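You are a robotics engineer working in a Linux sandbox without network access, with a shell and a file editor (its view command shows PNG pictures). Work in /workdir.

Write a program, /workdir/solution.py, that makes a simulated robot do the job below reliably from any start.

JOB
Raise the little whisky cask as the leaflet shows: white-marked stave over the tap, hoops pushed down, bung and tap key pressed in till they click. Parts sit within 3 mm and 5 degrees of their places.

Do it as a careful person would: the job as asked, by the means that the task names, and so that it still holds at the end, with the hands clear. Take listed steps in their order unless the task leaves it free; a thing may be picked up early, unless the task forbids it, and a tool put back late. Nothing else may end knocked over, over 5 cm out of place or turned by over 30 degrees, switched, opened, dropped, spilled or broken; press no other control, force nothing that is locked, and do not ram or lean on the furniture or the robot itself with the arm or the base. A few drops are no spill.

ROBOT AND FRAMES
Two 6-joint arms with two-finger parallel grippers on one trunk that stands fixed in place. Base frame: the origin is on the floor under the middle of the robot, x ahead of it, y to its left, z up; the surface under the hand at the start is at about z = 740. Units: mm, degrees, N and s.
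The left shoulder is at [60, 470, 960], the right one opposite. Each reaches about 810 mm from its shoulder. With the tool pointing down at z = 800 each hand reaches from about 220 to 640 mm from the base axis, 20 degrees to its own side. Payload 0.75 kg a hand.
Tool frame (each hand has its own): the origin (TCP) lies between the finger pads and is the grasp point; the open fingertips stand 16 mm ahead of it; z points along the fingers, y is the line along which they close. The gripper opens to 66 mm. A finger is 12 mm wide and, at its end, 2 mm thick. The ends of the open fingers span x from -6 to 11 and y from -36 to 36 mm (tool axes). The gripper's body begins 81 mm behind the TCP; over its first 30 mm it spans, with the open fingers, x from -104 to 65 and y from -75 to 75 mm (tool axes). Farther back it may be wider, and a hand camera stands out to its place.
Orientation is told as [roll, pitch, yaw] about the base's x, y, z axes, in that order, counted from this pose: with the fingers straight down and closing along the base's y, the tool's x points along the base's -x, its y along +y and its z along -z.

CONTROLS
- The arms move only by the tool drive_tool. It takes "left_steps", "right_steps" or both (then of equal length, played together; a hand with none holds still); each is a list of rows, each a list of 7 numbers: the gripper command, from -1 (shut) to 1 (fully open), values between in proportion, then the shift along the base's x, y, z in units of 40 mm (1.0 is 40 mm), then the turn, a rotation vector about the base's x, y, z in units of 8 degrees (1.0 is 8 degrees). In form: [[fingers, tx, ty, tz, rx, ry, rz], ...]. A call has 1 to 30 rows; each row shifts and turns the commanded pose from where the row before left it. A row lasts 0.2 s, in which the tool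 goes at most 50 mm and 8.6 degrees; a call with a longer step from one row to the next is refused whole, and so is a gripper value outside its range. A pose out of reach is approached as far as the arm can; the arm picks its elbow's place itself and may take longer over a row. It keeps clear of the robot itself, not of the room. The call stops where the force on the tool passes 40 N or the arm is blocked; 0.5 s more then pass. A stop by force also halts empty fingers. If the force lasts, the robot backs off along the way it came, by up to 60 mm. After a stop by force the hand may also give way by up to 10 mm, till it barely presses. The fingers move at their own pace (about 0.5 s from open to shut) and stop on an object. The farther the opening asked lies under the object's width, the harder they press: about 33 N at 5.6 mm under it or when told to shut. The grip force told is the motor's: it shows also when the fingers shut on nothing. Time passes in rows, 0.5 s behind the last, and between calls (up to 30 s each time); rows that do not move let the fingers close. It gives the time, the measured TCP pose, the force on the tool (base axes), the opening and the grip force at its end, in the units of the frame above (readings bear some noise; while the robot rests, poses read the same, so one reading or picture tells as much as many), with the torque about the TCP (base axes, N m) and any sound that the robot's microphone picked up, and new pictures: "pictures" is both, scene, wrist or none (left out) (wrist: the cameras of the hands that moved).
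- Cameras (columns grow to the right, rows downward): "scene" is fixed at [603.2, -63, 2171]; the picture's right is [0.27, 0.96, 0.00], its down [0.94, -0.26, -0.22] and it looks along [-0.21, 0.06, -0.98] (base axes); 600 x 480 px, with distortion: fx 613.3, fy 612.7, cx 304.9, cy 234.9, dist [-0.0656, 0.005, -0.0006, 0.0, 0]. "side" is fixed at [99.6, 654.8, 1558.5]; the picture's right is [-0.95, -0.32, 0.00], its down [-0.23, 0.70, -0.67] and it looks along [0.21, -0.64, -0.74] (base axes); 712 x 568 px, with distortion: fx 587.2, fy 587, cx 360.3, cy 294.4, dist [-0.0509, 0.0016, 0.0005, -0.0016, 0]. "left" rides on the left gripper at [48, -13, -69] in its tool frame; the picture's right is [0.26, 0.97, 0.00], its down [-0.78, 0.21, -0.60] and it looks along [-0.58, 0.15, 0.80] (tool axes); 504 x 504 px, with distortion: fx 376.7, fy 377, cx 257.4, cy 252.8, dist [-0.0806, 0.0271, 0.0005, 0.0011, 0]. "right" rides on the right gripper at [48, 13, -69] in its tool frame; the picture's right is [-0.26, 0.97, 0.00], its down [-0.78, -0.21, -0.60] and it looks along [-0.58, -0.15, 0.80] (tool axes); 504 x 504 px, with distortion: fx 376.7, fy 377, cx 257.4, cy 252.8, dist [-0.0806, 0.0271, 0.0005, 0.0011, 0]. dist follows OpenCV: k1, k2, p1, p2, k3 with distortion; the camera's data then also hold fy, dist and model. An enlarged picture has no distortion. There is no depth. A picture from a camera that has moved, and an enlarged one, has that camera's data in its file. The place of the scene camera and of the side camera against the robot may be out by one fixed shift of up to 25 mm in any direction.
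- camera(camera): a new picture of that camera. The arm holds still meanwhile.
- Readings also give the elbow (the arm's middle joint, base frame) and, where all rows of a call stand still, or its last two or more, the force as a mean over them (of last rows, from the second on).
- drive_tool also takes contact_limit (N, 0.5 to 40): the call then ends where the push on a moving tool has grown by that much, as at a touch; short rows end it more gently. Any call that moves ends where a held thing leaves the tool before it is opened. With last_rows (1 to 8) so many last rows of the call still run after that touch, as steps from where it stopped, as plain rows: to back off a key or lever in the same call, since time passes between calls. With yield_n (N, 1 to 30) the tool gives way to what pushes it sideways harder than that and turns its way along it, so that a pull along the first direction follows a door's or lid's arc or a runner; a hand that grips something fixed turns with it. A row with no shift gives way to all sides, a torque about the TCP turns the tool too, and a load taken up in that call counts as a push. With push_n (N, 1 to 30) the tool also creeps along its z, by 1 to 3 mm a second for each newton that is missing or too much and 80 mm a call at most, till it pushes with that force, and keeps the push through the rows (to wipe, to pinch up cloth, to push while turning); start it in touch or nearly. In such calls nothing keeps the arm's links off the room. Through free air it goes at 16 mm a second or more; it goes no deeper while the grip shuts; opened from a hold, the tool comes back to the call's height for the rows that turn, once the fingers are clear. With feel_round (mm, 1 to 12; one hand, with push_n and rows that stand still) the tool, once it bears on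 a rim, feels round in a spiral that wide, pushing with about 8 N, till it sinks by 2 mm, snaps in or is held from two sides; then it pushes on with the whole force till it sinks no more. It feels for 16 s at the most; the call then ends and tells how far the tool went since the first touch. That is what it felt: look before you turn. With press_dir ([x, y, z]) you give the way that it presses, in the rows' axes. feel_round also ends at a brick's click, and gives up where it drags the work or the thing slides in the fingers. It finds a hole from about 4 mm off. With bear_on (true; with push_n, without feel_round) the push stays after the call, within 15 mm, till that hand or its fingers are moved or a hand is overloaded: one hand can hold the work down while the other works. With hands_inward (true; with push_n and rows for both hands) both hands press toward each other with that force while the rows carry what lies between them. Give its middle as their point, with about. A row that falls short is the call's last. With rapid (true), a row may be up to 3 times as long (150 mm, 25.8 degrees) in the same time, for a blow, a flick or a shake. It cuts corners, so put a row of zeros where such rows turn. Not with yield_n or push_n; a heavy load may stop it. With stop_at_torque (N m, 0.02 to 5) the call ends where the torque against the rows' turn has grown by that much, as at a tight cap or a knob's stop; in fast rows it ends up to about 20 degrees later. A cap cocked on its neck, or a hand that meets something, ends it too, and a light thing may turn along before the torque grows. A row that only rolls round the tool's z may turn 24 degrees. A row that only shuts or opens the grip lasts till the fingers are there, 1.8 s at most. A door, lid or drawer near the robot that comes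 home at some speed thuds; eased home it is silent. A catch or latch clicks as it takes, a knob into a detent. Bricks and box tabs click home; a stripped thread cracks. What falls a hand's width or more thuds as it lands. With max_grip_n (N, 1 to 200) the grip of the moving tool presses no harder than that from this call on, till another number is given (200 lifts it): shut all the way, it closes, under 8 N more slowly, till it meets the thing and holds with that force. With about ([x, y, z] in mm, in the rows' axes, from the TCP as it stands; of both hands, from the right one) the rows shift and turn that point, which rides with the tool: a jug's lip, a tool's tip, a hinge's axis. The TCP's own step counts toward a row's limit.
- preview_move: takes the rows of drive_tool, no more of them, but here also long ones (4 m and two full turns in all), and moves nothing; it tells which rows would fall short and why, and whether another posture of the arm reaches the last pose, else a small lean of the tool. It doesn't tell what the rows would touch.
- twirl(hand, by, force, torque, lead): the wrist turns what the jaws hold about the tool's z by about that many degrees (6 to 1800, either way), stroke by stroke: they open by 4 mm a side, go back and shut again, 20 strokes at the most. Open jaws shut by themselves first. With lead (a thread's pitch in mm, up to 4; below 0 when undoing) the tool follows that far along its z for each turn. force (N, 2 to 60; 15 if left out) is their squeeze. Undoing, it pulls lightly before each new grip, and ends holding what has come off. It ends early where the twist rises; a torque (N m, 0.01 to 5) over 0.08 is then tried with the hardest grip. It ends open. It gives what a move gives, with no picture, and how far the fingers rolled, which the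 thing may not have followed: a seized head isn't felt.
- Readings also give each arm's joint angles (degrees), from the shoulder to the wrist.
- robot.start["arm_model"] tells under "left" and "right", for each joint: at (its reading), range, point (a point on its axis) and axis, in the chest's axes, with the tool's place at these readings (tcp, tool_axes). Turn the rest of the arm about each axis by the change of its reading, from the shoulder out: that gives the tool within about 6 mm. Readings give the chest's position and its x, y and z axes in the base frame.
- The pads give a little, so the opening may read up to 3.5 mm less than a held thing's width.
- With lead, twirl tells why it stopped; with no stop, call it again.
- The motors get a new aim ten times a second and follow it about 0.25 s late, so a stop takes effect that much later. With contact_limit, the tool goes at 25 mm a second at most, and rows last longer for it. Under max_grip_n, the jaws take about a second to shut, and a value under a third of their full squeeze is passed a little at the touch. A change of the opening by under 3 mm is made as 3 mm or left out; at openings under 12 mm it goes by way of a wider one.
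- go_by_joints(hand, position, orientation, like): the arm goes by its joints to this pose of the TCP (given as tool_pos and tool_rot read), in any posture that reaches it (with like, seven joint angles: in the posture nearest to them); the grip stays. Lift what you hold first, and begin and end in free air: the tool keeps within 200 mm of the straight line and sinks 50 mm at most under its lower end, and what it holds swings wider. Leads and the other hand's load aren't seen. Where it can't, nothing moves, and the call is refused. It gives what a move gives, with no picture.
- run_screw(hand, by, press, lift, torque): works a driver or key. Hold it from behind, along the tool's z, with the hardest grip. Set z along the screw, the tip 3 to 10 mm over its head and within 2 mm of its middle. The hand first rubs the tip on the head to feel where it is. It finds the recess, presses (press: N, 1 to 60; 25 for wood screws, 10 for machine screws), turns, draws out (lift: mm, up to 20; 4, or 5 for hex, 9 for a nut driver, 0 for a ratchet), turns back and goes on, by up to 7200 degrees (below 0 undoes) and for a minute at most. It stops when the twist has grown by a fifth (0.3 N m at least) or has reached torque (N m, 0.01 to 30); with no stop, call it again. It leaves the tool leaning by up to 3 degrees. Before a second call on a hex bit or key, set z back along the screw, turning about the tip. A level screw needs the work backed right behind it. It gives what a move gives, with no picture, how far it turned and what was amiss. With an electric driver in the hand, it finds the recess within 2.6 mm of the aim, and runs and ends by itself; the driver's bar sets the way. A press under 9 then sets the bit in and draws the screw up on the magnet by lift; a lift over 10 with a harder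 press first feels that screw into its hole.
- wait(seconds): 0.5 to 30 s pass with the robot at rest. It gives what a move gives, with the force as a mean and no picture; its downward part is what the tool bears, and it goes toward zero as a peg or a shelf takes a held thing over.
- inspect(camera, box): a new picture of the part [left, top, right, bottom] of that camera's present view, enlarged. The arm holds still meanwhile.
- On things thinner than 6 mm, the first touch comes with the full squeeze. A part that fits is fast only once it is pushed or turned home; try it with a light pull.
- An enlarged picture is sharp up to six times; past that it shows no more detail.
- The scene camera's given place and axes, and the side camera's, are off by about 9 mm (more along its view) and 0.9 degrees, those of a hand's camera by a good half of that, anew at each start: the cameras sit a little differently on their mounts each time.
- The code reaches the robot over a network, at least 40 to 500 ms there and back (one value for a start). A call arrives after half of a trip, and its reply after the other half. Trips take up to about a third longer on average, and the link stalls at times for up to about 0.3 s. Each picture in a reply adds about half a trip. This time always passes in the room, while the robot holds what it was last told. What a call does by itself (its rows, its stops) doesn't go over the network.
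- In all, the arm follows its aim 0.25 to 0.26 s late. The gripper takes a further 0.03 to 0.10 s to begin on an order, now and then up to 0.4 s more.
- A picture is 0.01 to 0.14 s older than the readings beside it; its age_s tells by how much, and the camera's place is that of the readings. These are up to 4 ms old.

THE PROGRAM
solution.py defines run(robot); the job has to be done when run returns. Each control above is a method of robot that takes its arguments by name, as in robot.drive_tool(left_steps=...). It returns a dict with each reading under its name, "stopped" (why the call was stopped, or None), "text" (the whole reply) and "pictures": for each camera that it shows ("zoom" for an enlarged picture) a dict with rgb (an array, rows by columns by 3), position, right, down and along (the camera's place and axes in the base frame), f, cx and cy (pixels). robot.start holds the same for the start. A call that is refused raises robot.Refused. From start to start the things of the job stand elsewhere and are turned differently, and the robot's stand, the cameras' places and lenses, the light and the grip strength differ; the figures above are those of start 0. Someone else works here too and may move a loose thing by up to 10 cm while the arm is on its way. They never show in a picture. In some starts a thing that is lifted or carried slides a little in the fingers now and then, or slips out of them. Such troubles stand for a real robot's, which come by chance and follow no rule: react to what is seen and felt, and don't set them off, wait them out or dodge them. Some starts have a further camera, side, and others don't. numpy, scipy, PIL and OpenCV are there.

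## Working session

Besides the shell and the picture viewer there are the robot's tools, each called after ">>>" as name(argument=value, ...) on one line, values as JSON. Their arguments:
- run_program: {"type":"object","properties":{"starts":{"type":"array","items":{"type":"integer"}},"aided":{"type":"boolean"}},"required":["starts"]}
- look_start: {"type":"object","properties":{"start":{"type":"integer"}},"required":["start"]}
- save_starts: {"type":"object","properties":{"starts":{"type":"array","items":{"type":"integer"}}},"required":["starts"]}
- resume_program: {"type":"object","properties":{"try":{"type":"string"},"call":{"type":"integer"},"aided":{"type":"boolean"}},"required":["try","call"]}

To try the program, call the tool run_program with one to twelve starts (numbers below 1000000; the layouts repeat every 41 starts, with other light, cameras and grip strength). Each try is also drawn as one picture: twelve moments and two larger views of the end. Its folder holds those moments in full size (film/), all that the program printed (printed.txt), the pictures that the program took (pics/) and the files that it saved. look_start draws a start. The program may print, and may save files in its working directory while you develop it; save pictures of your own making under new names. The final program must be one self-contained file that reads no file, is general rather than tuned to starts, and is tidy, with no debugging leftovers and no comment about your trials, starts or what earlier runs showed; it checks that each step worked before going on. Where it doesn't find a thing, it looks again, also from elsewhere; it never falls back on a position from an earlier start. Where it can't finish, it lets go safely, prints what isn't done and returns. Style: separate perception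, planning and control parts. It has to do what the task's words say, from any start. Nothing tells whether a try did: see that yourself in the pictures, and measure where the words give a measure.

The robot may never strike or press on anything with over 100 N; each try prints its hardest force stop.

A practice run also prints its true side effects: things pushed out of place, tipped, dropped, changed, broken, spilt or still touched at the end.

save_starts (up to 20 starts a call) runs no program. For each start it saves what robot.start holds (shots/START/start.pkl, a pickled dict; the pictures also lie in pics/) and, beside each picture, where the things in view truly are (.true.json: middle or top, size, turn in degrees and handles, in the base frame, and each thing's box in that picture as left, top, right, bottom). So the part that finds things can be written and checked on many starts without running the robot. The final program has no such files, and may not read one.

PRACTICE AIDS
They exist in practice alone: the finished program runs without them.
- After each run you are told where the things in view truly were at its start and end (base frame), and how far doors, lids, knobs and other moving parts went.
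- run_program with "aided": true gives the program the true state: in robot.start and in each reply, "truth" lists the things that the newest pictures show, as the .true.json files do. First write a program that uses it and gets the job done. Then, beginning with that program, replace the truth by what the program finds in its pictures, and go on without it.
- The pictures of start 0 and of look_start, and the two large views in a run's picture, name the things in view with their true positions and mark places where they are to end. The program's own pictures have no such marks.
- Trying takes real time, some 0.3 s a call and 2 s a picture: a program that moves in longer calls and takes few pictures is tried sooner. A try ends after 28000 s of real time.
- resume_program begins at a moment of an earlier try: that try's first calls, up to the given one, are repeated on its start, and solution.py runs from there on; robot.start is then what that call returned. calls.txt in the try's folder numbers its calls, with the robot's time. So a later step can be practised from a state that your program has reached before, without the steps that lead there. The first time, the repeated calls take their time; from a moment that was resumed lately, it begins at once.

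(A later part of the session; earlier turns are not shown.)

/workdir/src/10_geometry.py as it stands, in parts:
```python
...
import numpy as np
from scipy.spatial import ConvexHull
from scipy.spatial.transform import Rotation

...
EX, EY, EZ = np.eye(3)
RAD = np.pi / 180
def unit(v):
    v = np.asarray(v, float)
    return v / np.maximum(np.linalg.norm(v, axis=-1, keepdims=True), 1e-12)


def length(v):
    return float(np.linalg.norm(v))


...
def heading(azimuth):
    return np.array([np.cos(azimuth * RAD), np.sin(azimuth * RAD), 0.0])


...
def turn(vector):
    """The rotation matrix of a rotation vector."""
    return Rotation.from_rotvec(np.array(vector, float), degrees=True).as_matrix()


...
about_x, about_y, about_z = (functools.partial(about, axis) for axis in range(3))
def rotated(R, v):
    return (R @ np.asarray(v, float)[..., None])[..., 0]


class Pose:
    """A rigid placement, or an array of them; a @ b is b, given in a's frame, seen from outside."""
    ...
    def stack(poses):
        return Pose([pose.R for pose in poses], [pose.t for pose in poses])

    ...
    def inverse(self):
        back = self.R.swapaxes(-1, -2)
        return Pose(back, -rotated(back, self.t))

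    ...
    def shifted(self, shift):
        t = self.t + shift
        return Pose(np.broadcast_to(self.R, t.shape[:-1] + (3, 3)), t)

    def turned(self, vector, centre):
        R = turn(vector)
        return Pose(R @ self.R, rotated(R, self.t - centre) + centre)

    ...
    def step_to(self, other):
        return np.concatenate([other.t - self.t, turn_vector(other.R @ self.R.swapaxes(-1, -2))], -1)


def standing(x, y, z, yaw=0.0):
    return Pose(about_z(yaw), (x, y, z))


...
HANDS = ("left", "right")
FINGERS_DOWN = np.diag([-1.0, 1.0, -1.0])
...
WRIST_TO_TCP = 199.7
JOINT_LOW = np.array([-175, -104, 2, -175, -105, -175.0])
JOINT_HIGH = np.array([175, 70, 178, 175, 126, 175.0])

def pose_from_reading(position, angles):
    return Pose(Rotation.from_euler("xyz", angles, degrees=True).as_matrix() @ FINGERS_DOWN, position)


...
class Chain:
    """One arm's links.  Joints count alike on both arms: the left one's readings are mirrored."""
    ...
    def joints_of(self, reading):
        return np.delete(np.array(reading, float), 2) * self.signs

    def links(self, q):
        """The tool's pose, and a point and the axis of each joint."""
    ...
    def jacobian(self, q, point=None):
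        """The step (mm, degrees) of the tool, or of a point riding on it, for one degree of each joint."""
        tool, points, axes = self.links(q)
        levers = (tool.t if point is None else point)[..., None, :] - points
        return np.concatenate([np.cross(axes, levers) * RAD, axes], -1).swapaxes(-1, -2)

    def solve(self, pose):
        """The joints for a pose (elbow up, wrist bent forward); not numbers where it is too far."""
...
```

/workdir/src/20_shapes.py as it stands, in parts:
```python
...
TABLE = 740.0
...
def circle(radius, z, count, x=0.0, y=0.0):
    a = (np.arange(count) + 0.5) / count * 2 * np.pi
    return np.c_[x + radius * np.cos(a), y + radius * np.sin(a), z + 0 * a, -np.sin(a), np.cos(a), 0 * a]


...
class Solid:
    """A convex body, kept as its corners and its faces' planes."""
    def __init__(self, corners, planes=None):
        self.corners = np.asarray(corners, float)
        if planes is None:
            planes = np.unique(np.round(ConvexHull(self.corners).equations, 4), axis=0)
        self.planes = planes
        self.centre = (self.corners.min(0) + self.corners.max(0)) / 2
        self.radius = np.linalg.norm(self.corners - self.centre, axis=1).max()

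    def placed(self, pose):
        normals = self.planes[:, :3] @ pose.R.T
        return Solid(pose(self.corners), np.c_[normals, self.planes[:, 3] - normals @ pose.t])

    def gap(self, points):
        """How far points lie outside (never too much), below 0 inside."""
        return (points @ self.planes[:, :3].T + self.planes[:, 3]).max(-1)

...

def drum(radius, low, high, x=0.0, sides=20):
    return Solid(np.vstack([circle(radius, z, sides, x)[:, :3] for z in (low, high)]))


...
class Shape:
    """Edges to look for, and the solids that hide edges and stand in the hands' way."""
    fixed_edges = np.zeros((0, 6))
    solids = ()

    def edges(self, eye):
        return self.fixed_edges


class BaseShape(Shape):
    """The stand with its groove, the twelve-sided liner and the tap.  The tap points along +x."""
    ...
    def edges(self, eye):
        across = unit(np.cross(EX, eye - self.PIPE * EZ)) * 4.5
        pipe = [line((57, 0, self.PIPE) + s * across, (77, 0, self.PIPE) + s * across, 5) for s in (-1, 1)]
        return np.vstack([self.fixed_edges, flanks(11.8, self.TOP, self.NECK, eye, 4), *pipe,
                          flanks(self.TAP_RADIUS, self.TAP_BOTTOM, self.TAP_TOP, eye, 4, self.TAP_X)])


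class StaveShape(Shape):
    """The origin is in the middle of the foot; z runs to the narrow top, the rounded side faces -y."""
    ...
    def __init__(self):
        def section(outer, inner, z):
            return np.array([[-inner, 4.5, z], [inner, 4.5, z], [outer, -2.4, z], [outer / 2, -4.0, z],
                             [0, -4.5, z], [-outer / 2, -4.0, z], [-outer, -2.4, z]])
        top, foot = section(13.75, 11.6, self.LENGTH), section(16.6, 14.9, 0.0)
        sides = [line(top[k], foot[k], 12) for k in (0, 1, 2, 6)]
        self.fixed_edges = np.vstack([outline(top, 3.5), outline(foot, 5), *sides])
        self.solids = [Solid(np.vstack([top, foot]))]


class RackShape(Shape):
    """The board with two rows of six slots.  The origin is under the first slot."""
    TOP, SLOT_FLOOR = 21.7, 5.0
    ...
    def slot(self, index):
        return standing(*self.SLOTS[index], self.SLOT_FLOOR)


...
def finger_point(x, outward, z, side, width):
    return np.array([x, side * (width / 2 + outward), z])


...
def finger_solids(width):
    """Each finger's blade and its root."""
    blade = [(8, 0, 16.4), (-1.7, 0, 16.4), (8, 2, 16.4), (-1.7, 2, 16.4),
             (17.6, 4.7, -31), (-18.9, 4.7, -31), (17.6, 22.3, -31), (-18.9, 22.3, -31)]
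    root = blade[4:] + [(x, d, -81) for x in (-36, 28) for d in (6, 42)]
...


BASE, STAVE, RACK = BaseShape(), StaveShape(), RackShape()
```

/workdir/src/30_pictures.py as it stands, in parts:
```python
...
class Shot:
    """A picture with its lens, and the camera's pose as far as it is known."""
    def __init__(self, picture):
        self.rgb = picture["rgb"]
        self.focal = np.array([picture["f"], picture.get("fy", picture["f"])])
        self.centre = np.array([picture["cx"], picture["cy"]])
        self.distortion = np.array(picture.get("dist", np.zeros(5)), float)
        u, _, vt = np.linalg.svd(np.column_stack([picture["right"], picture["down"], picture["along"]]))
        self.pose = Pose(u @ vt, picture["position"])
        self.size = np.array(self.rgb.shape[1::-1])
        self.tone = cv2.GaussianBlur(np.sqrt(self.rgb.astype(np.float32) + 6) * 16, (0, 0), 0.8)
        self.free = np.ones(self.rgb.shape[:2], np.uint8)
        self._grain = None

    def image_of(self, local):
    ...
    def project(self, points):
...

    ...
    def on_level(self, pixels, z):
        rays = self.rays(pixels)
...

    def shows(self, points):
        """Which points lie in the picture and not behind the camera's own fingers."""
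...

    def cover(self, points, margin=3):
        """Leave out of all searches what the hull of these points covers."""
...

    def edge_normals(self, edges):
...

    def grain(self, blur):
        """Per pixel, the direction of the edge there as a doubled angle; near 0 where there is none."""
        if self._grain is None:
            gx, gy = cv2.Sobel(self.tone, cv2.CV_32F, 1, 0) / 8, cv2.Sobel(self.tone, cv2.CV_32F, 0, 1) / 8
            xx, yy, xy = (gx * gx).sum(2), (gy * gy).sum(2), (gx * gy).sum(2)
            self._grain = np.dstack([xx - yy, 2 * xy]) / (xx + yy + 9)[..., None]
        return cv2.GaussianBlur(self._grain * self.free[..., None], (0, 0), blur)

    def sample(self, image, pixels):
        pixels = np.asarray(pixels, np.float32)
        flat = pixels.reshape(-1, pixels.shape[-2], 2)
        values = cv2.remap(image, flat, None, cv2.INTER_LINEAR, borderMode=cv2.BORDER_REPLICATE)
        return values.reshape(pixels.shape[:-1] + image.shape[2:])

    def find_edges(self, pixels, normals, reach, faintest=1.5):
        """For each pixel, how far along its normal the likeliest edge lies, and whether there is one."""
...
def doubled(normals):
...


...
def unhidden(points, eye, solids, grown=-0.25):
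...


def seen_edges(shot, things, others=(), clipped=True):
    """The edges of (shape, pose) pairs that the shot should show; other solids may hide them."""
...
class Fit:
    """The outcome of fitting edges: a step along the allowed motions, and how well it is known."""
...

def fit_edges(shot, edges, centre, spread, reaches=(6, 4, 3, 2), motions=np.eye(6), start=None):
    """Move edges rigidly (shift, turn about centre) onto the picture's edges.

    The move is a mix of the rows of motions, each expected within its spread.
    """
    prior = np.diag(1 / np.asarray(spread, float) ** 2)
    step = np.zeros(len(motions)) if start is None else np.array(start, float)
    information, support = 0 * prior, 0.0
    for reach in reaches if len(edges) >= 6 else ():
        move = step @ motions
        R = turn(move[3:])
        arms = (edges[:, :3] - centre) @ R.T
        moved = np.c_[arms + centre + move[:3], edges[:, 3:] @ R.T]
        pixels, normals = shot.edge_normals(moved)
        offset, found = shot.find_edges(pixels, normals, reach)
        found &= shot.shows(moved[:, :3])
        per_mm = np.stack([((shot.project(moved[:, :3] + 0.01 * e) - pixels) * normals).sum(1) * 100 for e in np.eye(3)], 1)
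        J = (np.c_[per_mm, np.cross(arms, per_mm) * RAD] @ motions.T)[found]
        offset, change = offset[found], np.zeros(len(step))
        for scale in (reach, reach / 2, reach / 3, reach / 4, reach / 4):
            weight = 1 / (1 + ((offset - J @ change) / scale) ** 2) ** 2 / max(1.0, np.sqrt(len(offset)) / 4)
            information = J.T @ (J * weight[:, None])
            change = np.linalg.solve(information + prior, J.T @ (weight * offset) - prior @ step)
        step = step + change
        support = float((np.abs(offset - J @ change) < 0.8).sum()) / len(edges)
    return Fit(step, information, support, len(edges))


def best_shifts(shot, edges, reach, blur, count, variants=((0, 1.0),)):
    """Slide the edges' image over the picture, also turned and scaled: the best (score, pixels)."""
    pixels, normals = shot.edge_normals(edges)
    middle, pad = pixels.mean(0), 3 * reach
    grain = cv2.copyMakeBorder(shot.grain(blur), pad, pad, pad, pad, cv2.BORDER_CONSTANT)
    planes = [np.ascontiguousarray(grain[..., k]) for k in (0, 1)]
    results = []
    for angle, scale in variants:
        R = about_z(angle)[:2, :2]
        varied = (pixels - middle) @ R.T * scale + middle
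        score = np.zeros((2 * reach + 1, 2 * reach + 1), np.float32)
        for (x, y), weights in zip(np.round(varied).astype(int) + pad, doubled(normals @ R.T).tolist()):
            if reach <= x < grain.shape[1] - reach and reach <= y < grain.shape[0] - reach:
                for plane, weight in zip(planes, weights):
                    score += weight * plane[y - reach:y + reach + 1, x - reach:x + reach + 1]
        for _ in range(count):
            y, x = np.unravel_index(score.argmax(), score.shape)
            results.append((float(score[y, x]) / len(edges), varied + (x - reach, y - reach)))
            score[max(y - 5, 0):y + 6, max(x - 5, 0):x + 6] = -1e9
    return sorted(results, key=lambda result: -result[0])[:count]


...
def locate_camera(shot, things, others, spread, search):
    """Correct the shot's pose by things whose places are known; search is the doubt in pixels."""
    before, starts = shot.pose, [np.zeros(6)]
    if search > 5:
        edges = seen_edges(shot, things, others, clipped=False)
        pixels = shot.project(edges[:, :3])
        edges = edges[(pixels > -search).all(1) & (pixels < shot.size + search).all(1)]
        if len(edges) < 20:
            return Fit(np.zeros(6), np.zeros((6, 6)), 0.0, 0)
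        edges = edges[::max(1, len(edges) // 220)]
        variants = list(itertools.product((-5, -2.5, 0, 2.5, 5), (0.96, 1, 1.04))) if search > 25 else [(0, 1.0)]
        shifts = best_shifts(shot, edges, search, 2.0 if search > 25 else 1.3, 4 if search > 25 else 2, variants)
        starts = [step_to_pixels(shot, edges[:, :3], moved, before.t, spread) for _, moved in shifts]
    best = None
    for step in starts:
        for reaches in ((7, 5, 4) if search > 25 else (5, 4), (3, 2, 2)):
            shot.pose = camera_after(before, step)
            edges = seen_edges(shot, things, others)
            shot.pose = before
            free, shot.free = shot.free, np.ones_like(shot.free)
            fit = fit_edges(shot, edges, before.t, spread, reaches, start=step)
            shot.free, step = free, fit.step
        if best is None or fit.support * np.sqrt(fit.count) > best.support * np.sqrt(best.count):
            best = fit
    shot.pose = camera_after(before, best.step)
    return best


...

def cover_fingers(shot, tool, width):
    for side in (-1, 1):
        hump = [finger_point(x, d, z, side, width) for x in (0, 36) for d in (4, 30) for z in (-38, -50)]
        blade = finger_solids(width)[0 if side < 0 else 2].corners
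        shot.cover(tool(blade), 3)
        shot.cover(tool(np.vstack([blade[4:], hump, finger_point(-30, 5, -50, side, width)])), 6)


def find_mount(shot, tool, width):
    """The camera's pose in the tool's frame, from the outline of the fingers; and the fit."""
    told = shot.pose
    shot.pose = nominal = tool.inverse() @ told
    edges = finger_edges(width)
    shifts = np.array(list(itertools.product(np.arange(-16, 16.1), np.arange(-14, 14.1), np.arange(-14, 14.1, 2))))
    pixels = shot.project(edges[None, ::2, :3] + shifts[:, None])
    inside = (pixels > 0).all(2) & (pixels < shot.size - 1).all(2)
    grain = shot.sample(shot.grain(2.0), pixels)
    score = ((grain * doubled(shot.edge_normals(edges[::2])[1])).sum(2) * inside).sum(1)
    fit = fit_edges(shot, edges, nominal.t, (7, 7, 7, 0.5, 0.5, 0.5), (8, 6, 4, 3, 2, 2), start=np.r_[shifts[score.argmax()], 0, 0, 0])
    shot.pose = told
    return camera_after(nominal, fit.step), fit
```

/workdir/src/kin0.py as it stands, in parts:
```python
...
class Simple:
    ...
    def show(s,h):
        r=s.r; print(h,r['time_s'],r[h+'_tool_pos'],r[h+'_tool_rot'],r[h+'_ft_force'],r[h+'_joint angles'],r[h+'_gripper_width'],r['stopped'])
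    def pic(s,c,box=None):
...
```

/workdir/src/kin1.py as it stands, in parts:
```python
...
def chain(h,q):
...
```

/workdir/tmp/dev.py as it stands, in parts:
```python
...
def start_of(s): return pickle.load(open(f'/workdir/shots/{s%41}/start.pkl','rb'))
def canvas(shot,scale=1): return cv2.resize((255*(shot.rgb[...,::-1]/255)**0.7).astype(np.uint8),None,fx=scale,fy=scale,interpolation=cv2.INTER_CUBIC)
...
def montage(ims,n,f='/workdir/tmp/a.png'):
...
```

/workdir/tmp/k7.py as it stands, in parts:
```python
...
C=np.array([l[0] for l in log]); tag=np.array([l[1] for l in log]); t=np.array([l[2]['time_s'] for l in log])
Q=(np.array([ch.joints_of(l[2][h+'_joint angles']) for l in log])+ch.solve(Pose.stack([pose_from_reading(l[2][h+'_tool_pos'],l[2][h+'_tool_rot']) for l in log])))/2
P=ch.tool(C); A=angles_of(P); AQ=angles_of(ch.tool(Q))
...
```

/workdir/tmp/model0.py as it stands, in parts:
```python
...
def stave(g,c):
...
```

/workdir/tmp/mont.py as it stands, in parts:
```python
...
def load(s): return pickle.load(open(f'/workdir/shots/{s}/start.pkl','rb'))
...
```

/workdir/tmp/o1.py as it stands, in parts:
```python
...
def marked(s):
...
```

```bash
cd /workdir
python - <<'E'
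s=open('src/20_shapes.py').read()
s=s.replace('''        self.centre = (self.corners.min(0) + self.corners.max(0)) / 2
''','''        self.low, self.high = self.corners.min(0), self.corners.max(0)
        self.centre = (self.low + self.high) / 2
''')
s=s.replace('''def drum(''','''def block(x0, x1, y0, y1, z0, z1):
    return Solid(list(itertools.product((x0, x1), (y0, y1), (z0, z1))))


def drum(''')
s=s.replace('''    """Edges to look for, and the solids that hide edges and stand in the hands' way."""
''','''    """Edges to look for, solids that hide edges and stand in the way, and points on the skin."""
''')
s=s.replace('''        self.solids = [Solid(np.vstack([top, foot]))]


class RackShape''','''        self.solids = [Solid(np.vstack([top, foot]))]
        self.skin = np.vstack([top, foot, *[side[:, :3] for side in sides]])


class RackShape''')
s=s.replace('''    def edges(self, eye):
        across = unit(np.cross(EX''','''    def edges(self, eye):
        across = unit(np.cross(EX''')
s=s.replace('''BASE, STAVE, RACK = BaseShape(), StaveShape(), RackShape()
''','''@functools.lru_cache(maxsize=None)
def hand_balls(width):
    """Balls (x, y, z, radius) in the tool's frame that stand for fingers, rail, cameras and motor."""
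    balls = [(x, y, -98, 22) for x in (-12, 12) for y in range(-56, 57, 28)]
    balls += [(-82, 0, -112, 34), (-45, 0, -125, 24), (53, -9, -75, 20), (53, 9, -75, 20), (0, 0, -135, 36), (0, 0, -170, 36)]
    for side in (-1, 1):
        for back in (0, 0.07, 0.15, 0.23, 0.32, 0.42, 0.53, 0.66, 0.82, 1):
            xs, outwards = (8 + 9.6 * back, 3.2 - 3.8 * back, -1.7 - 17.2 * back), (4.7 * back, 2 + 20.3 * back)
            balls += [(*finger_point(x, d, 16.4 - 47.4 * back, side, width), 0) for x in xs for d in outwards]
        balls += [(*finger_point(x, d, z, side, width), 16) for x, d, z in ((-8, 18, -46), (10, 18, -46), (-14, 24, -68), (12, 24, -68))]
    return np.array(balls, float)


BASE, STAVE, RACK = BaseShape(), StaveShape(), RackShape()
''')
open('src/20_shapes.py','w').write(s)
E
cat > src/25_world.py <<'E'

# ======================================================================================
# What is known of the bench and the arms
# ======================================================================================
# The bench's frame has its origin on the table under the cask's axis; the tap points along -x.

BASE_POSE = standing(0, 0, 0, 180)
RACK_POSE = standing(11.0, 135.9, 0)
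FIXTURES = [(BASE, BASE_POSE), (RACK, RACK_POSE)]
FIXTURE_SOLIDS = [solid.placed(pose) for shape, pose in FIXTURES for solid in shape.solids]
TABLE_TOP = block(-900, 900, -900, 900, -200, 0)
LOOSE_LAYER = block(-900, 900, -900, 900, -200, 42)
KEEP_OUT = [Solid([(x, y, z) for y in (-270, 230) for x, z in ((235, 0), (235, 60), (340, 330), (700, 330), (700, 0))]),
            block(-200, 700, 395, 1200, 0, 150), block(120, 700, -500, -315, 365, 560), block(420, 900, -900, 1200, 0, 900)]
LEAN = 5.0


def stave_seat(place, lift=0.0, out=0.0, lean=LEAN):
    """A stave's pose at one of the twelve places, counted from the tap; lift goes along the liner."""
    inner_edge = Pose(about_x(-lean), (0, -BASE.FOOT_APOTHEM - out + lift * np.tan(LEAN * RAD), BASE.FLOOR + lift))
    return standing(0, 0, 0, 270 + 30 * place) @ inner_edge @ Pose(t=(0, -STAVE.THICKNESS / 2, 0))


class Thing:
    """A loose part.  Its pose is None while nobody knows where it is."""

    def __init__(self, name, shape, pose=None):
        self.name, self.shape, self.pose = name, shape, pose

    def solids(self):
        return [] if self.pose is None else [solid.placed(self.pose) for solid in self.shape.solids]


class Arm:
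    """One arm: its readings, what it holds, and the calibration that turns readings into true poses."""

    def __init__(self, hand, start):
        self.hand, self.chain = hand, Chain(hand, start)
        self.offsets, self.mount, self.stand = np.zeros(6), Pose(), standing(0, 0, -TABLE)
        self.held, self.grip = None, None
        self.read(start)

    def read(self, reply):
        told = self.chain.joints_of(reply[self.hand + "_joint angles"])
        pose = pose_from_reading(reply[self.hand + "_tool_pos"], reply[self.hand + "_tool_rot"])
        J, weights = self.chain.jacobian(told), np.array([0.1, 0.1, 0.1, 1, 1, 1])
        self.q = told + np.linalg.solve(J.T * weights @ J + np.eye(6), J.T * weights @ self.chain.tool(told).step_to(pose))
        self.width = reply[self.hand + "_gripper_width"]

    @property
    def tool(self):
        return self.tool_at(self.q)

    def tool_at(self, q):
        return self.stand @ self.chain.tool(q + self.offsets)

    def joints_for(self, tool, spare=0.0):
        """The readings that go with a tool pose; not numbers unless all joints have that much to spare."""
        q = self.chain.solve(self.stand.inverse() @ tool) - self.offsets
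        usable = ((q > JOINT_LOW + spare) & (q < JOINT_HIGH - spare)).all(-1, keepdims=True)
        return np.where(usable, q, np.nan)

    def balls(self, q, width, load=()):
        """Centres and radii of balls that stand for the arm, the hand and points that it carries."""
        tool, joints, _ = self.chain.links(q + self.offsets)
        hand = np.vstack([hand_balls(round(width)), np.c_[np.reshape(load, (-1, 3)), np.zeros(len(load))]])
        share = np.linspace(0, 1, 7)[:, None]
        limbs = [joints[..., [a], :] * (1 - share) + joints[..., [a + 1], :] * share for a in (1, 2)]
        centres = np.concatenate([tool(hand[:, :3])] + limbs, -2)
        return self.stand(centres), np.r_[hand[:, 3], np.full(14, 42.0)]

    def plate(self):
        """The plate that the arms stand on; it ends short of the table."""
        edge = min(200.0, self.stand.inverse().t[0] - 195)
        return block(-400, edge, -700, 700, 0, 835).placed(self.stand)


class World:
    """The arms and the parts.  A grip is the tool's pose in the frame of the thing it holds."""

    def __init__(self, start):
        self.arms = [Arm(hand, start) for hand in HANDS]
        self.staves = [Thing("stave", STAVE, RACK_POSE @ RACK.slot(index)) for index in range(12)]
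        self.things = list(self.staves)

    def other(self, arm):
        return self.arms[1 - self.arms.index(arm)]

    def solids(self, without=()):
        return FIXTURE_SOLIDS + [solid for thing in self.things if thing not in without for solid in thing.solids()]

E
cat > src/50_paths.py <<'E'

# ======================================================================================
# Planning: clearance and free paths
# ======================================================================================

class Room:
    """Tells how much room an arm, with this opening and load, has in given postures."""
    PLENTY = 40.0

    def __init__(self, arm, solids, width, load=(), other=None):
        self.arm, self.width, self.load = arm, width, load
        self.solids = list(solids) + KEEP_OUT + [TABLE_TOP, arm.plate()]
        self.lows = np.array([solid.low for solid in self.solids])
        self.highs = np.array([solid.high for solid in self.solids])
        self.other = None
        if other is not None:
            centres, radii = other.balls(other.q, other.width)
            coarse = (radii > 0) | (np.arange(len(radii)) % 9 == 0)
            self.other = centres[coarse], np.maximum(radii[coarse], 8) + 10

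    def at(self, q, plenty=PLENTY):
        centres, radii = self.arm.balls(np.atleast_2d(q), self.width, self.load)
        count = len(centres)
        centres, radii = centres.reshape(-1, 3), np.tile(radii, count)
        low, high = (centres - (radii + plenty)[:, None]).T, (centres + (radii + plenty)[:, None]).T
        room = np.full(len(centres), float(plenty))
        for index in np.flatnonzero(((self.lows < high.max(1)) & (self.highs > low.min(1))).all(1)):
            solid = self.solids[index]
            near = np.flatnonzero((low[2] < solid.high[2]) & (low[1] < solid.high[1]) & (high[1] > solid.low[1])
                                  & (low[0] < solid.high[0]) & (high[0] > solid.low[0]))
            room[near] = np.minimum(room[near], solid.gap(centres[near]) - radii[near])
        if self.other is not None:
            some = np.flatnonzero((radii > 0) | (np.arange(len(radii)) % 5 == 0))
            room[some] = np.minimum(room[some], (cdist(centres[some], self.other[0]) - self.other[1]).min(1) - radii[some])
        return room.reshape(count, -1).min(1)


JOINT_LEVERS = np.array([8.0, 8.0, 6.0, 4.0, 4.0, 2.0])


def travel(a, b):
    """About how far (mm) the hand goes between two postures."""
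    return np.linalg.norm((a - b) * JOINT_LEVERS, axis=-1)


def between(a, b, spacing):
    return a + (b - a) * np.linspace(0, 1, int(travel(a, b) / spacing) + 2)[:, None]


def stepping_stones(arm, ends):
    """Postures near a path's ends and over the shoulder's side of the table, to pass through."""
    shifts = [radius * heading(azimuth) + up * EZ for radius in (45, 110, 190) for azimuth in range(0, 360, 45) for up in (0, 70, 160)]
    shifts = np.array(shifts + [up * EZ for up in (25, 50, 90, 140, 200)])
    stones = [arm.joints_for(arm.tool_at(q).shifted(shifts), 3) for q in (*ends, ends.mean(0))]
    stones += [[np.r_[q[0], lean, bend, 0, wrist, q[5]] for q in ends for lean, bend, wrist in ((-25, 100, 90), (-35, 90, 90), (-45, 120, 60))]]
    stones = np.vstack(stones)
    return stones[np.isfinite(stones[:, 0])]


def find_path(room, start, goal):
    """Postures to go through by the joints, as far from everything as can be; None if there is no way."""
    ends = np.array([start, goal])
    at_ends = room.at(ends)

    def passable(q, wanted):
        needed = np.minimum(wanted, (at_ends - 2 + 0.1 * np.maximum(travel(q[:, None], ends) - 30, 0)).min(1))
        return room.at(q, wanted) >= needed

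    def open_way(a, b, wanted):
        return all(passable(between(a, b, spacing), wanted).all() for spacing in (70, max(wanted * 0.6, 6)))

    if open_way(start, goal, 24):
        return [goal]
    stones = stepping_stones(room.arm, ends)
    for wanted in (24, 14, 7):
        nodes = np.vstack([ends, stones[passable(stones, wanted)]])
        cost, checked = travel(nodes[:, None], nodes) + 40, set()
        for _ in range(160):
            distance, previous = dijkstra(cost, indices=1, return_predecessors=True)
            if not np.isfinite(distance[0]):
                break
            route = [0]
            while route[-1] != 1:
                route.append(previous[route[-1]])
            for a, b in itertools.pairwise(route):
                if (a, b) not in checked and not open_way(nodes[a], nodes[b], wanted):
                    cost[a, b] = cost[b, a] = np.inf
                    for node in {a, b} - {0, 1}:
                        cost[node] += 25
                    break
                checked.add((a, b))
            else:
                return list(nodes[route[1:]])
    return None

E
python - <<'E'
s=open('src/10_geometry.py').read()
s=s.replace("from scipy.spatial import ConvexHull\n","from scipy.sparse.csgraph import dijkstra\nfrom scipy.spatial import ConvexHull\nfrom scipy.spatial.distance import cdist\n")
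s=s.replace("JOINT_LOW = np.array([-175, -104, 2, -175, -105, -175.0])","JOINT_LOW = np.array([-130, -80, 23, -150, 8, -172.0])").replace("JOINT_HIGH = np.array([175, 70, 178, 175, 126, 175.0])","JOINT_HIGH = np.array([130, 68, 165, 150, 122, 172.0])")
open('src/10_geometry.py','w').write(s)
E
cat >> tmp/dev.py <<'E'
MARKED=pickle.load(open('/workdir/tmp/marked.pkl','rb'))
LAYOUTS={}
for _s,_m in sorted(MARKED.items()): LAYOUTS.setdefault(tuple(_m),_s)
def ideal_world(s):
    w=World(start_of(s))
    for a in w.arms: a.stand=standing(*(MARKED[s%41]-(11,135.9)),TABLE).inverse(); a.mount=a.chain.tool(a.q).inverse()@Shot(start_of(s)['pictures'][a.hand]).pose
    return w
E
cat > tmp/r1.py <<'E'
exec(open('/workdir/tmp/dev.py').read())
def grip(tilt,flip,depth):
    R=about_y(tilt)@about_z(180*flip)@FINGERS_DOWN; pad=np.array([2.8,0,10.])
    return Pose(R,np.array([0,0,140-depth])-R@pad)
tilts=np.arange(-60,61,10); w=ideal_world(5); a=w.arms[0]
print('room by tilt with neighbour +1 (rows: depth 5, 8, 12; flips), opening 19')
for d in (5,8,12):
  for f in (0,1):
    out=[]
    for t in tilts:
        b=hand_balls(19); P=(stave_seat(0)@grip(t,f,d))(b[:,:3]); out.append(min((s.gap(P)-b[:,3]).min() for s in [STAVE.solids[0].placed(stave_seat(k)) for k in (1,2,3)]+FIXTURE_SOLIDS))
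    print(d,f,np.round(out,1))
G=Pose.stack([grip(t,f,8) for t in tilts for f in (0,1)])
def rng(a,poses):
    ok=np.all([np.isfinite(a.joints_for(p@G,6)[:,0]) for p in poses],0).reshape(-1,2).any(1)
    return f'{tilts[ok].min()}:{tilts[ok].max()}'.rjust(8) if ok.any() else '       -'
for m,s in sorted(LAYOUTS.items(),key=lambda k:-np.hypot(k[0][0]-71,k[0][1]-606))[:9]:
    w=ideal_world(s); print(tuple(map(int,m)))
    print(' rackL',''.join(rng(w.arms[0],[t.pose,t.pose.shifted(50*EZ)]) for t in w.staves))
    for a in w.arms: print(' cask'+a.hand[0],''.join(rng(a,[stave_seat(k),stave_seat(k,24,12,3),stave_seat(k,24,0,3)]) for k in range(12)))
E
timeout 200 python tmp/r1.py
```

```text
room by tilt with neighbour +1 (rows: depth 5, 8, 12; flips), opening 19
5 0 [ 6.5  6.5  6.6  6.9  7.2  7.4  6.6  5.9  4.2  3.6  1.3 -1.6 -5.5]
5 1 [ 6.3  6.3  6.4  6.6  6.9  7.3  7.5  6.6  5.4  4.7  2.5  1.4 -2.3]
8 0 [ 6.5  6.5  6.7  6.9  7.3  7.4  6.1  5.1  4.2  1.9  0.1 -1.5 -8.5]
8 1 [ 6.3  6.3  6.4  6.6  6.9  7.4  7.4  6.3  5.4  3.3  2.6 -0.2 -5.3]
12 0 [  6.6   6.6   6.7   7.    7.3   7.4   6.2   4.1   2.9   0.9  -1.   -3.1 -11.3]
12 1 [ 6.4  6.3  6.4  6.7  7.   7.4  7.3  5.8  4.4  3.2  0.6 -1.7 -9.3]
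(361, -20)
 rackL  -60:-10 -60:-20  -60:10 -60:-10  -60:20   -60:0  -60:30  -60:10  -60:40  -60:20  -60:40  -60:30
 caskl  -60:-40 -50:-40       -       -       -       -   50:60   40:50   40:60       -       - -60:-50
 caskr   -40:60  -60:60  -60:60  -60:40  -60:30  -60:20  -60:30  -60:60  -60:60  -30:60  -20:60  -30:60
(461, 81)
 rackL    -60:0 -60:-20  -60:10 -60:-10  -60:20   -60:0  -60:20  -60:10  -60:30  -60:10  -60:30  -60:20
 caskl  -60:-30 -50:-30 -60:-40       -       -       -   50:60   30:50   30:60   30:60       - -60:-40
 caskr     0:60  -30:60  -60:40   -60:0 -60:-10 -60:-10 -60:-20       -       -   20:60   10:60   10:50
(461, 130)
 rackL   -60:10 -60:-10  -60:20   -60:0  -60:20  -60:10  -60:30  -60:10  -60:30  -60:20  -60:30  -60:20
 caskl  -60:-10 -50:-20 -60:-30 -60:-50       -       -   40:60   20:50   20:60   10:60   30:60 -60:-20
 caskr    10:60   10:60 -60:-10 -60:-10 -60:-10 -60:-20 -60:-30       -       -   50:60   20:60   20:50
(411, 130)
 rackL   -60:30  -60:10  -60:30  -60:20  -60:30  -60:20  -60:40  -60:20  -60:40  -60:30  -60:40  -60:30
 caskl    -60:0 -40:-10 -60:-20 -60:-40       -       -   20:60   10:40   10:60    0:60  -60:60   -60:0
 caskr     0:60  -10:60  -60:60   -60:0   -60:0 -40:-10 -60:-20 -60:-60       -   30:60   20:60   10:40
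(511, 231)
 rackL   -60:20   -60:0  -60:20   -60:0  -60:20   -60:0  -60:20  -60:10  -30:20  -40:10  -30:20  -30:10
 caskl    -60:0 -60:-10 -60:-10 -60:-20       -       -   30:60   20:60   10:50    0:60  -10:60  -60:30
 caskr    50:60       -       - -60:-60 -60:-40 -60:-50       -       -       -       -   60:60   50:50
(461, 180)
 rackL   -60:20   -60:0  -60:30  -60:10  -60:30  -60:10  -60:30  -60:20  -60:30  -60:20  -60:30  -60:20
 caskl    -60:0 -50:-10 -60:-10 -60:-30       -       -   30:60   10:60   10:60    0:60  -30:60  -60:20
 caskr    20:60   30:60       - -60:-30 -60:-20 -50:-30 -60:-50       -       -       -   40:60   30:50
(361, 131)
 rackL   -60:40  -60:20  -60:40  -60:30  -60:40  -60:30  -60:40  -60:30  -60:50  -60:40  -60:50  -60:40
 caskl    -60:0   -40:0 -60:-10 -60:-30       -   30:60   10:60   10:40    0:60  -20:60  -60:60  -60:20
 caskr   -10:60  -20:60  -60:60  -60:20  -60:10   -40:0 -60:-10 -60:-30       -   20:60   10:60    0:40
(411, 180)
 rackL   -60:30  -60:20  -60:30  -60:20  -60:40  -60:30  -60:40  -60:30  -60:40  -60:30  -60:40  -60:30
 caskl   -60:10   -40:0 -60:-10 -60:-20       -   30:60   10:60    0:60    0:60  -20:60  -60:60  -60:30
 caskr    10:60   10:60 -60:-60 -60:-10 -60:-20 -50:-20 -60:-30       -       -       -   30:60   20:50
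(461, 230)
 rackL   -60:30  -60:10  -60:30  -60:20  -60:30  -60:20  -60:30  -60:20  -50:30  -30:20  -30:30  -30:20
 caskl   -60:10   -60:0   -60:0 -60:-10 -60:-40   50:60   10:60    0:60    0:50  -10:60  -50:60  -60:60
 caskr    40:60   60:60       - -60:-50 -60:-30 -50:-40 -60:-60       -       -       -   50:60   40:50
```

```bash
cd /workdir && python - <<'E'
s=open('src/30_pictures.py').read()
a=s.index('def fit_edges'); b=s.index('def best_shifts')
s=s[:a]+'''def edge_equations(shot, edges, centre, move, reach):
    """Per edge found near where the moved edges show: its pixels for each motion, and its offset."""
    R = turn(move[3:])
    arms = (edges[:, :3] - centre) @ R.T
    moved = np.c_[arms + centre + move[:3], edges[:, 3:] @ R.T]
    pixels, normals = shot.edge_normals(moved)
    offset, found = shot.find_edges(pixels, normals, reach)
    per_mm = np.stack([((shot.project(moved[:, :3] + 0.01 * e) - pixels) * normals).sum(1) * 100 for e in np.eye(3)], 1)
    return np.c_[per_mm, np.cross(arms, per_mm) * RAD, offset][found & shot.shows(moved[:, :3])]


def fit_edges(views, centre, spread, reaches=(6, 4, 3, 2), motions=np.eye(6), start=None):
    """Move edges rigidly (shift, turn about centre) onto the edges in (shot, edges) views.

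    The move is a mix of the rows of motions, each expected within its spread.
    """
    views = [(shot, edges) for shot, edges in views if len(edges) >= 6]
    count = sum(len(edges) for _, edges in views)
    prior = np.diag(1 / np.asarray(spread, float) ** 2)
    step = np.zeros(len(motions)) if start is None else np.array(start, float)
    information, support = 0 * prior, 0.0
    for reach in reaches if views else ():
        equations = np.vstack([edge_equations(shot, edges, centre, step @ motions, reach) for shot, edges in views])
        J, offset, change = equations[:, :6] @ motions.T, equations[:, 6], np.zeros(len(step))
        for scale in (reach, reach / 2, reach / 3, reach / 4, reach / 4):
            weight = 1 / (1 + ((offset - J @ change) / scale) ** 2) ** 2 / max(1.0, np.sqrt(len(offset)) / 4)
            information = J.T @ (J * weight[:, None])
            change = np.linalg.solve(information + prior, J.T @ (weight * offset) - prior @ step)
        step = step + change
        support = float((np.abs(offset - J @ change) < 1.0).sum()) / count
    return Fit(step, information, support, count)


def edge_scores(shot, edges, poses, blur):
    """For many poses of these edges: how well they lie along the picture's, and how many are in view."""
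    scores, counts = [], []
    for first in range(0, len(poses.t), 2000):
        seen = shot.pose.inverse() @ poses[first:first + 2000]
        local = seen(edges[:, :3]).astype(np.float32)
        ways = (edges[:, 3:] @ seen.R.swapaxes(-1, -2)).astype(np.float32)
        along = unit(ways[..., :2] * local[..., 2:] - local[..., :2] * ways[..., 2:])
        pixels = shot.image_of(local)
        inside = (pixels > 2).all(-1) & (pixels < shot.size - 3).all(-1) & (shot.sample(shot.free, pixels) > 0)
        scores.append(-((shot.sample(shot.grain(blur), pixels) * doubled(along)).sum(-1) * inside).sum(-1))
        counts.append(inside.sum(-1))
    return np.concatenate(scores), np.concatenate(counts)


def peaks(scores, features, apart, count):
    """The indices of the best scores whose features lie well apart."""
    scores, best = scores.copy(), []
    for _ in range(count):
        best.append(int(scores.argmax()))
        scores[np.linalg.norm(features - features[best[-1]], axis=1) < apart] = -1e9
    return best


def grid(*ranges):
    return np.stack(np.meshgrid(*ranges, indexing="ij"), -1).reshape(-1, len(ranges)).astype(float)


def span(half, step):
    return np.arange(-(half // step), half // step + 1) * step


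'''+s[b:]
s=s.replace("fit = fit_edges(shot, edges, before.t, spread, reaches, start=step)","fit = fit_edges([(shot, edges)], before.t, spread, reaches, start=step)")
s=s.replace('''            free, shot.free = shot.free, np.ones_like(shot.free)
''','').replace("            shot.free, step = free, fit.step\n","            step = fit.step\n")
s=s.replace("fit = fit_edges(shot, edges, nominal.t,","fit = fit_edges([(shot, edges)], nominal.t,")
s=s.replace("        self._grain = None\n","        self._grain = {}\n")
a=s.index('        if self._grain is None'); b=s.index('    def sample')
s=s[:a]+'''        if blur not in self._grain:
            gx, gy = cv2.Sobel(self.tone, cv2.CV_32F, 1, 0) / 8, cv2.Sobel(self.tone, cv2.CV_32F, 0, 1) / 8
            xx, yy, xy = (gx * gx).sum(2), (gy * gy).sum(2), (gx * gy).sum(2)
            sharp = np.dstack([xx - yy, 2 * xy]) * (self.free / (xx + yy + 9))[..., None]
            self._grain[blur] = cv2.GaussianBlur(sharp, (0, 0), blur)
        return self._grain[blur]

'''+s[b:]
a=s.index('def cover_fingers'); b=s.index('def find_mount')
s=s[:a]+'''def cover_fingers(shot, tool, width):
    for side, blade in zip((-1, 1), finger_solids(width)[::2]):
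        root = [finger_point(x, d, z, side, width) for x, z in ((-30, -50), (30, -38), (36, -52)) for d in (6, 30)]
        shot.cover(tool(blade.corners), 3)
        shot.cover(tool(np.vstack([blade.corners[4:], root])), 4)


'''+s[b:]
open('src/30_pictures.py','w').write(s)
E
cat > src/35_calibration.py <<'E'

# ======================================================================================
# Perception: finding the bench, and calibrating the arms on it
# ======================================================================================

def find_bench(shot, staves):
    """The bench's pose in the frame that the shot's pose is told in, or None.

    The liner's round top is looked for all over the table.  The rim under it then tells how the
    camera is tilted, and the tap and the rack tell how the bench is turned.
    """
    told = shot.pose
    top = np.vstack([circle(48.7, BASE.TOP, 40), circle(11.8, BASE.NECK, 10), circle(9.0, BASE.NECK, 8)])
    centres = shot.on_level(grid(np.arange(30, 480, 3), np.arange(30, 480, 3)), BASE.TOP)
    centres = centres[np.linalg.norm(centres - told.t, axis=1) < 700]
    scores, _ = edge_scores(shot, top, Pose().shifted(centres - BASE.TOP * EZ), 2.0)
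    things, best = FIXTURES + [(stave.shape, stave.pose) for stave in staves], (0.5, None)
    for centre in centres[peaks(scores, centres, 30, 4)]:
        shot.pose = told
        bench = Pose(t=centre - BASE.TOP * EZ)
        fit = fit_edges([(shot, np.c_[bench(top[:, :3]), top[:, 3:]])], centre, (20, 20, 20), (6, 4, 3), np.eye(6)[:3])
        bench, centre = bench.shifted(fit.step), centre + fit.step
        rim = np.vstack([circle(77.1, BASE.RIM, 60), circle(68.7, BASE.RIM, 60), circle(77.1, 46.6, 60)])
        rim = rim[unhidden(rim[:, :3], bench.local(told.t), BASE.solids)]
        tilted = bench.turned(grid(span(9, 0.75), span(9, 0.75), [0]), centre)
        bench = tilted[edge_scores(shot, rim, tilted, 1.5)[0].argmax()]
        turns = []
        for yaw in range(0, 360, 20):
            shot.pose = (bench @ standing(0, 0, 0, yaw)).inverse() @ told
            edges, near = seen_edges(shot, things, clipped=False)[::3], span(10, 0.5)
            score = edge_scores(shot, edges, Pose().turned(np.outer(near, EZ), 0), 2.0)[0]
            turns.append((score.max(), yaw + near[score.argmax()]))
        for _, yaw in sorted(turns)[:-3:-1]:
            shot.pose = (bench @ standing(0, 0, 0, yaw)).inverse() @ told
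            fit = locate_camera(shot, things, (), (15, 15, 15, 3, 3, 3), 12)
            if fit.count > 300 and fit.support > best[0]:
                best = fit.support, told @ shot.pose.inverse()
        if best[1] is not None:
            break
    shot.pose = told
    return best[1]


def root_of(information):
    values, vectors = np.linalg.eigh(information)
    return (vectors * np.sqrt(np.maximum(values, 0))).T


def loosened(information, slack):
    """What is left of the information if the value itself wanders by the slack."""
    return np.linalg.solve(np.eye(len(slack)) + information * np.square(slack), information)


class Calibration:
    """Fits an arm's joint offsets, camera mount and stand to all its sightings of the bench."""
    OFFSET_SPREAD = np.array([2, 1.5, 2, 4, 3, 4.0])

    def __init__(self, arm):
        self.arm, self.sightings, self.mounts = arm, [], []

    def see_fingers(self, shot):
        mount, fit = find_mount(shot, self.arm.chain.tool(self.arm.q), self.arm.width)
        if fit.support > 0.5 or not self.mounts:
            self.mounts.append((mount, loosened(fit.information, [0.2] * 3 + [0.1] * 3) + np.diag([0.005] * 3 + [1.0] * 3)))
            if not self.sightings:
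                self.arm.mount = mount

    def see_bench(self, camera, information):
        self.sightings.append((self.arm.q, camera, root_of(loosened(information, [0.25] * 3 + [0.04] * 3))))
        for _ in range(4 if len(self.sightings) < 6 else 2):
            self.improve()

    def improve(self):
        arm = self.arm
        q, seen, roots = zip(*self.sightings)
        q, seen, roots = np.array(q), Pose.stack(seen), np.array(roots)
        tools = arm.tool_at(q)
        cameras = tools @ arm.mount
        J = np.zeros((len(q), 6, 18))
        J[:, :, :6] = np.kron(np.eye(2), arm.stand.R) @ arm.chain.jacobian(q + arm.offsets, arm.stand.local(cameras.t))
        J[:, :3, 6:9] = J[:, 3:, 9:12] = tools.R
        J[:, :, 12:] = np.eye(6)
        J[:, :3, 15:] = np.cross(np.eye(3), cameras.t[:, None]).swapaxes(1, 2) * RAD
        misses = rotated(roots, cameras.step_to(seen))
        sizes = np.linalg.norm(misses, axis=1)
        weights = 1 / np.hypot(1, sizes / max(3.0, 2 * np.median(sizes) if len(q) > 5 else 1e9))
        rows, targets = list(roots @ J * weights[:, None, None]), list(misses * weights[:, None])
        for mount, information in self.mounts:
            rows.append(root_of(information) @ np.eye(18)[6:12])
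            targets.append(root_of(information) @ arm.mount.step_to(mount))
        rows += [np.eye(18)[:6] / self.OFFSET_SPREAD[:, None], np.eye(18)[14:17] / [[1.5], [0.15], [0.15]]]
        level = np.r_[arm.stand.inverse().t[2] - TABLE, np.cross(arm.stand.R[:, 2], EZ)[:2] / RAD]
        targets += [-arm.offsets / self.OFFSET_SPREAD, level / [1.5, 0.15, 0.15]]
        step = np.linalg.lstsq(np.vstack(rows), np.concatenate(targets), rcond=None)[0]
        arm.offsets, arm.mount = arm.offsets + step[:6], arm.mount.moved(step[6:12])
        arm.stand = arm.stand.turned(step[15:], 0).shifted(step[12:15])

E
cat > tmp/c3.py <<'E'
exec(open('/workdir/tmp/dev.py').read())
ims=[]
for s in (1,2,6,10):
    m,log=pickle.load(open(f'runs/007_start{s}/log.pkl','rb')); st=start_of(s); w=World(st)
    for a in w.arms:
        c=Calibration(a); c.see_fingers(Shot(st['pictures'][a.hand])); out=[]; found=[]; t0=time.time()
        for i,(h,qc,r) in enumerate([l for l in log if l[0]==a.hand and l[2]['pictures']][:12]):
            a.read(r); sh=Shot(r['pictures'][h]); raw=standing(0,0,-TABLE)@a.chain.tool(a.q); sh.pose=raw@a.mount; cover_fingers(sh,raw,a.width)
            if a.width>60 and len(found)<3 or not c.sightings:
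                b=find_bench(sh,w.staves); found.append(b is not None)
                if not c.sightings:
                    if b is None: continue
                    a.stand=b.inverse()@a.stand
            sh.pose=before=a.tool@a.mount; n=len(c.sightings)
            fit=locate_camera(sh,FIXTURES+[(t.shape,t.pose) for t in w.staves],(),(12,12,12,4,4,4),50 if n<5 else 10)
            p=sh.pose((0,0,220)); out.append(f'{length(before((0,0,220))-p):.1f}({fit.support:.2f})')
            if fit.support>.5: c.see_bench(sh.pose,fit.information)
            if s==10 and a.hand=='left' and i in(0,4,5,9): im=canvas(sh); im[sh.free==0,2]+=60; ims.append(cv2.resize(im,(330,330),interpolation=cv2.INTER_AREA))
        print(s,a.hand,found,round(time.time()-t0,1),' '.join(out),a.stand.inverse().t.round(1))
montage(ims,4)
E
timeout 300 python tmp/c3.py
```

```text
1 left [True, True, True] 2.9 0.8(0.93) 3.5(0.88) 0.2(0.87) 0.2(0.88) 0.2(0.89) 0.7(0.91) 0.6(0.93) 1.5(0.93) 0.5(0.92) 0.4(0.94) 1.1(0.91) 0.6(0.88) [361.9  52.4 741.2]
1 right [True, True, True] 2.7 0.0(0.84) 1.5(0.95) 0.2(0.95) 0.2(0.93) 1.7(0.90) 0.5(0.87) 1.5(0.91) 0.7(0.93) 0.6(0.93) 0.6(0.93) 1.8(0.89) 0.4(0.89) [333.3  56.2 739.1]
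2 left [False, True, True] 3.5 0.1(0.93) 0.3(0.93) 0.3(0.93) 2.0(0.89) 0.3(0.89) 0.7(0.91) 0.5(0.95) 0.3(0.96) 0.2(0.96) 0.8(0.91) 0.7(0.92) [397.5  -5.3 739.2]
2 right [True, True, True] 2.7 0.0(0.91) 0.9(0.88) 0.2(0.87) 0.2(0.89) 0.9(0.88) 0.8(0.84) 0.2(0.89) 0.5(0.92) 0.4(0.91) 0.1(0.90) 0.2(0.88) 0.8(0.88) [394.7  -3.  739.5]
6 left [False, True, True] 3.5 0.0(0.90) 0.3(0.91) 0.1(0.91) 1.7(0.88) 0.7(0.90) 0.4(0.90) 0.4(0.92) 0.4(0.93) 0.2(0.93) 0.7(0.92) 0.7(0.91) [394.4  43.1 739.3]
6 right [True, True, True] 2.6 0.0(0.85) 1.8(0.96) 0.3(0.95) 0.1(0.93) 0.4(0.89) 0.4(0.89) 6.2(0.94) 0.8(0.94) 0.5(0.94) 0.3(0.93) 0.8(0.88) 0.2(0.89) [384.   53.9 739.2]
10 left [False, False, True] 5.1 0.0(0.91) 0.1(0.91) 2.3(0.88) 0.5(0.88) 0.3(0.90) 0.6(0.93) 0.4(0.94) 0.5(0.96) 0.7(0.92) 0.9(0.91) [509.4 105.8 740.5]
10 right [True, True, True] 2.7 0.0(0.88) 2.4(0.88) 0.6(0.88) 0.6(0.87) 0.9(0.85) 0.3(0.89) 0.7(0.89) 1.0(0.95) 0.4(0.96) 0.5(0.93) 0.6(0.89) 0.2(0.85) [502.2  90.7 739.6]
```

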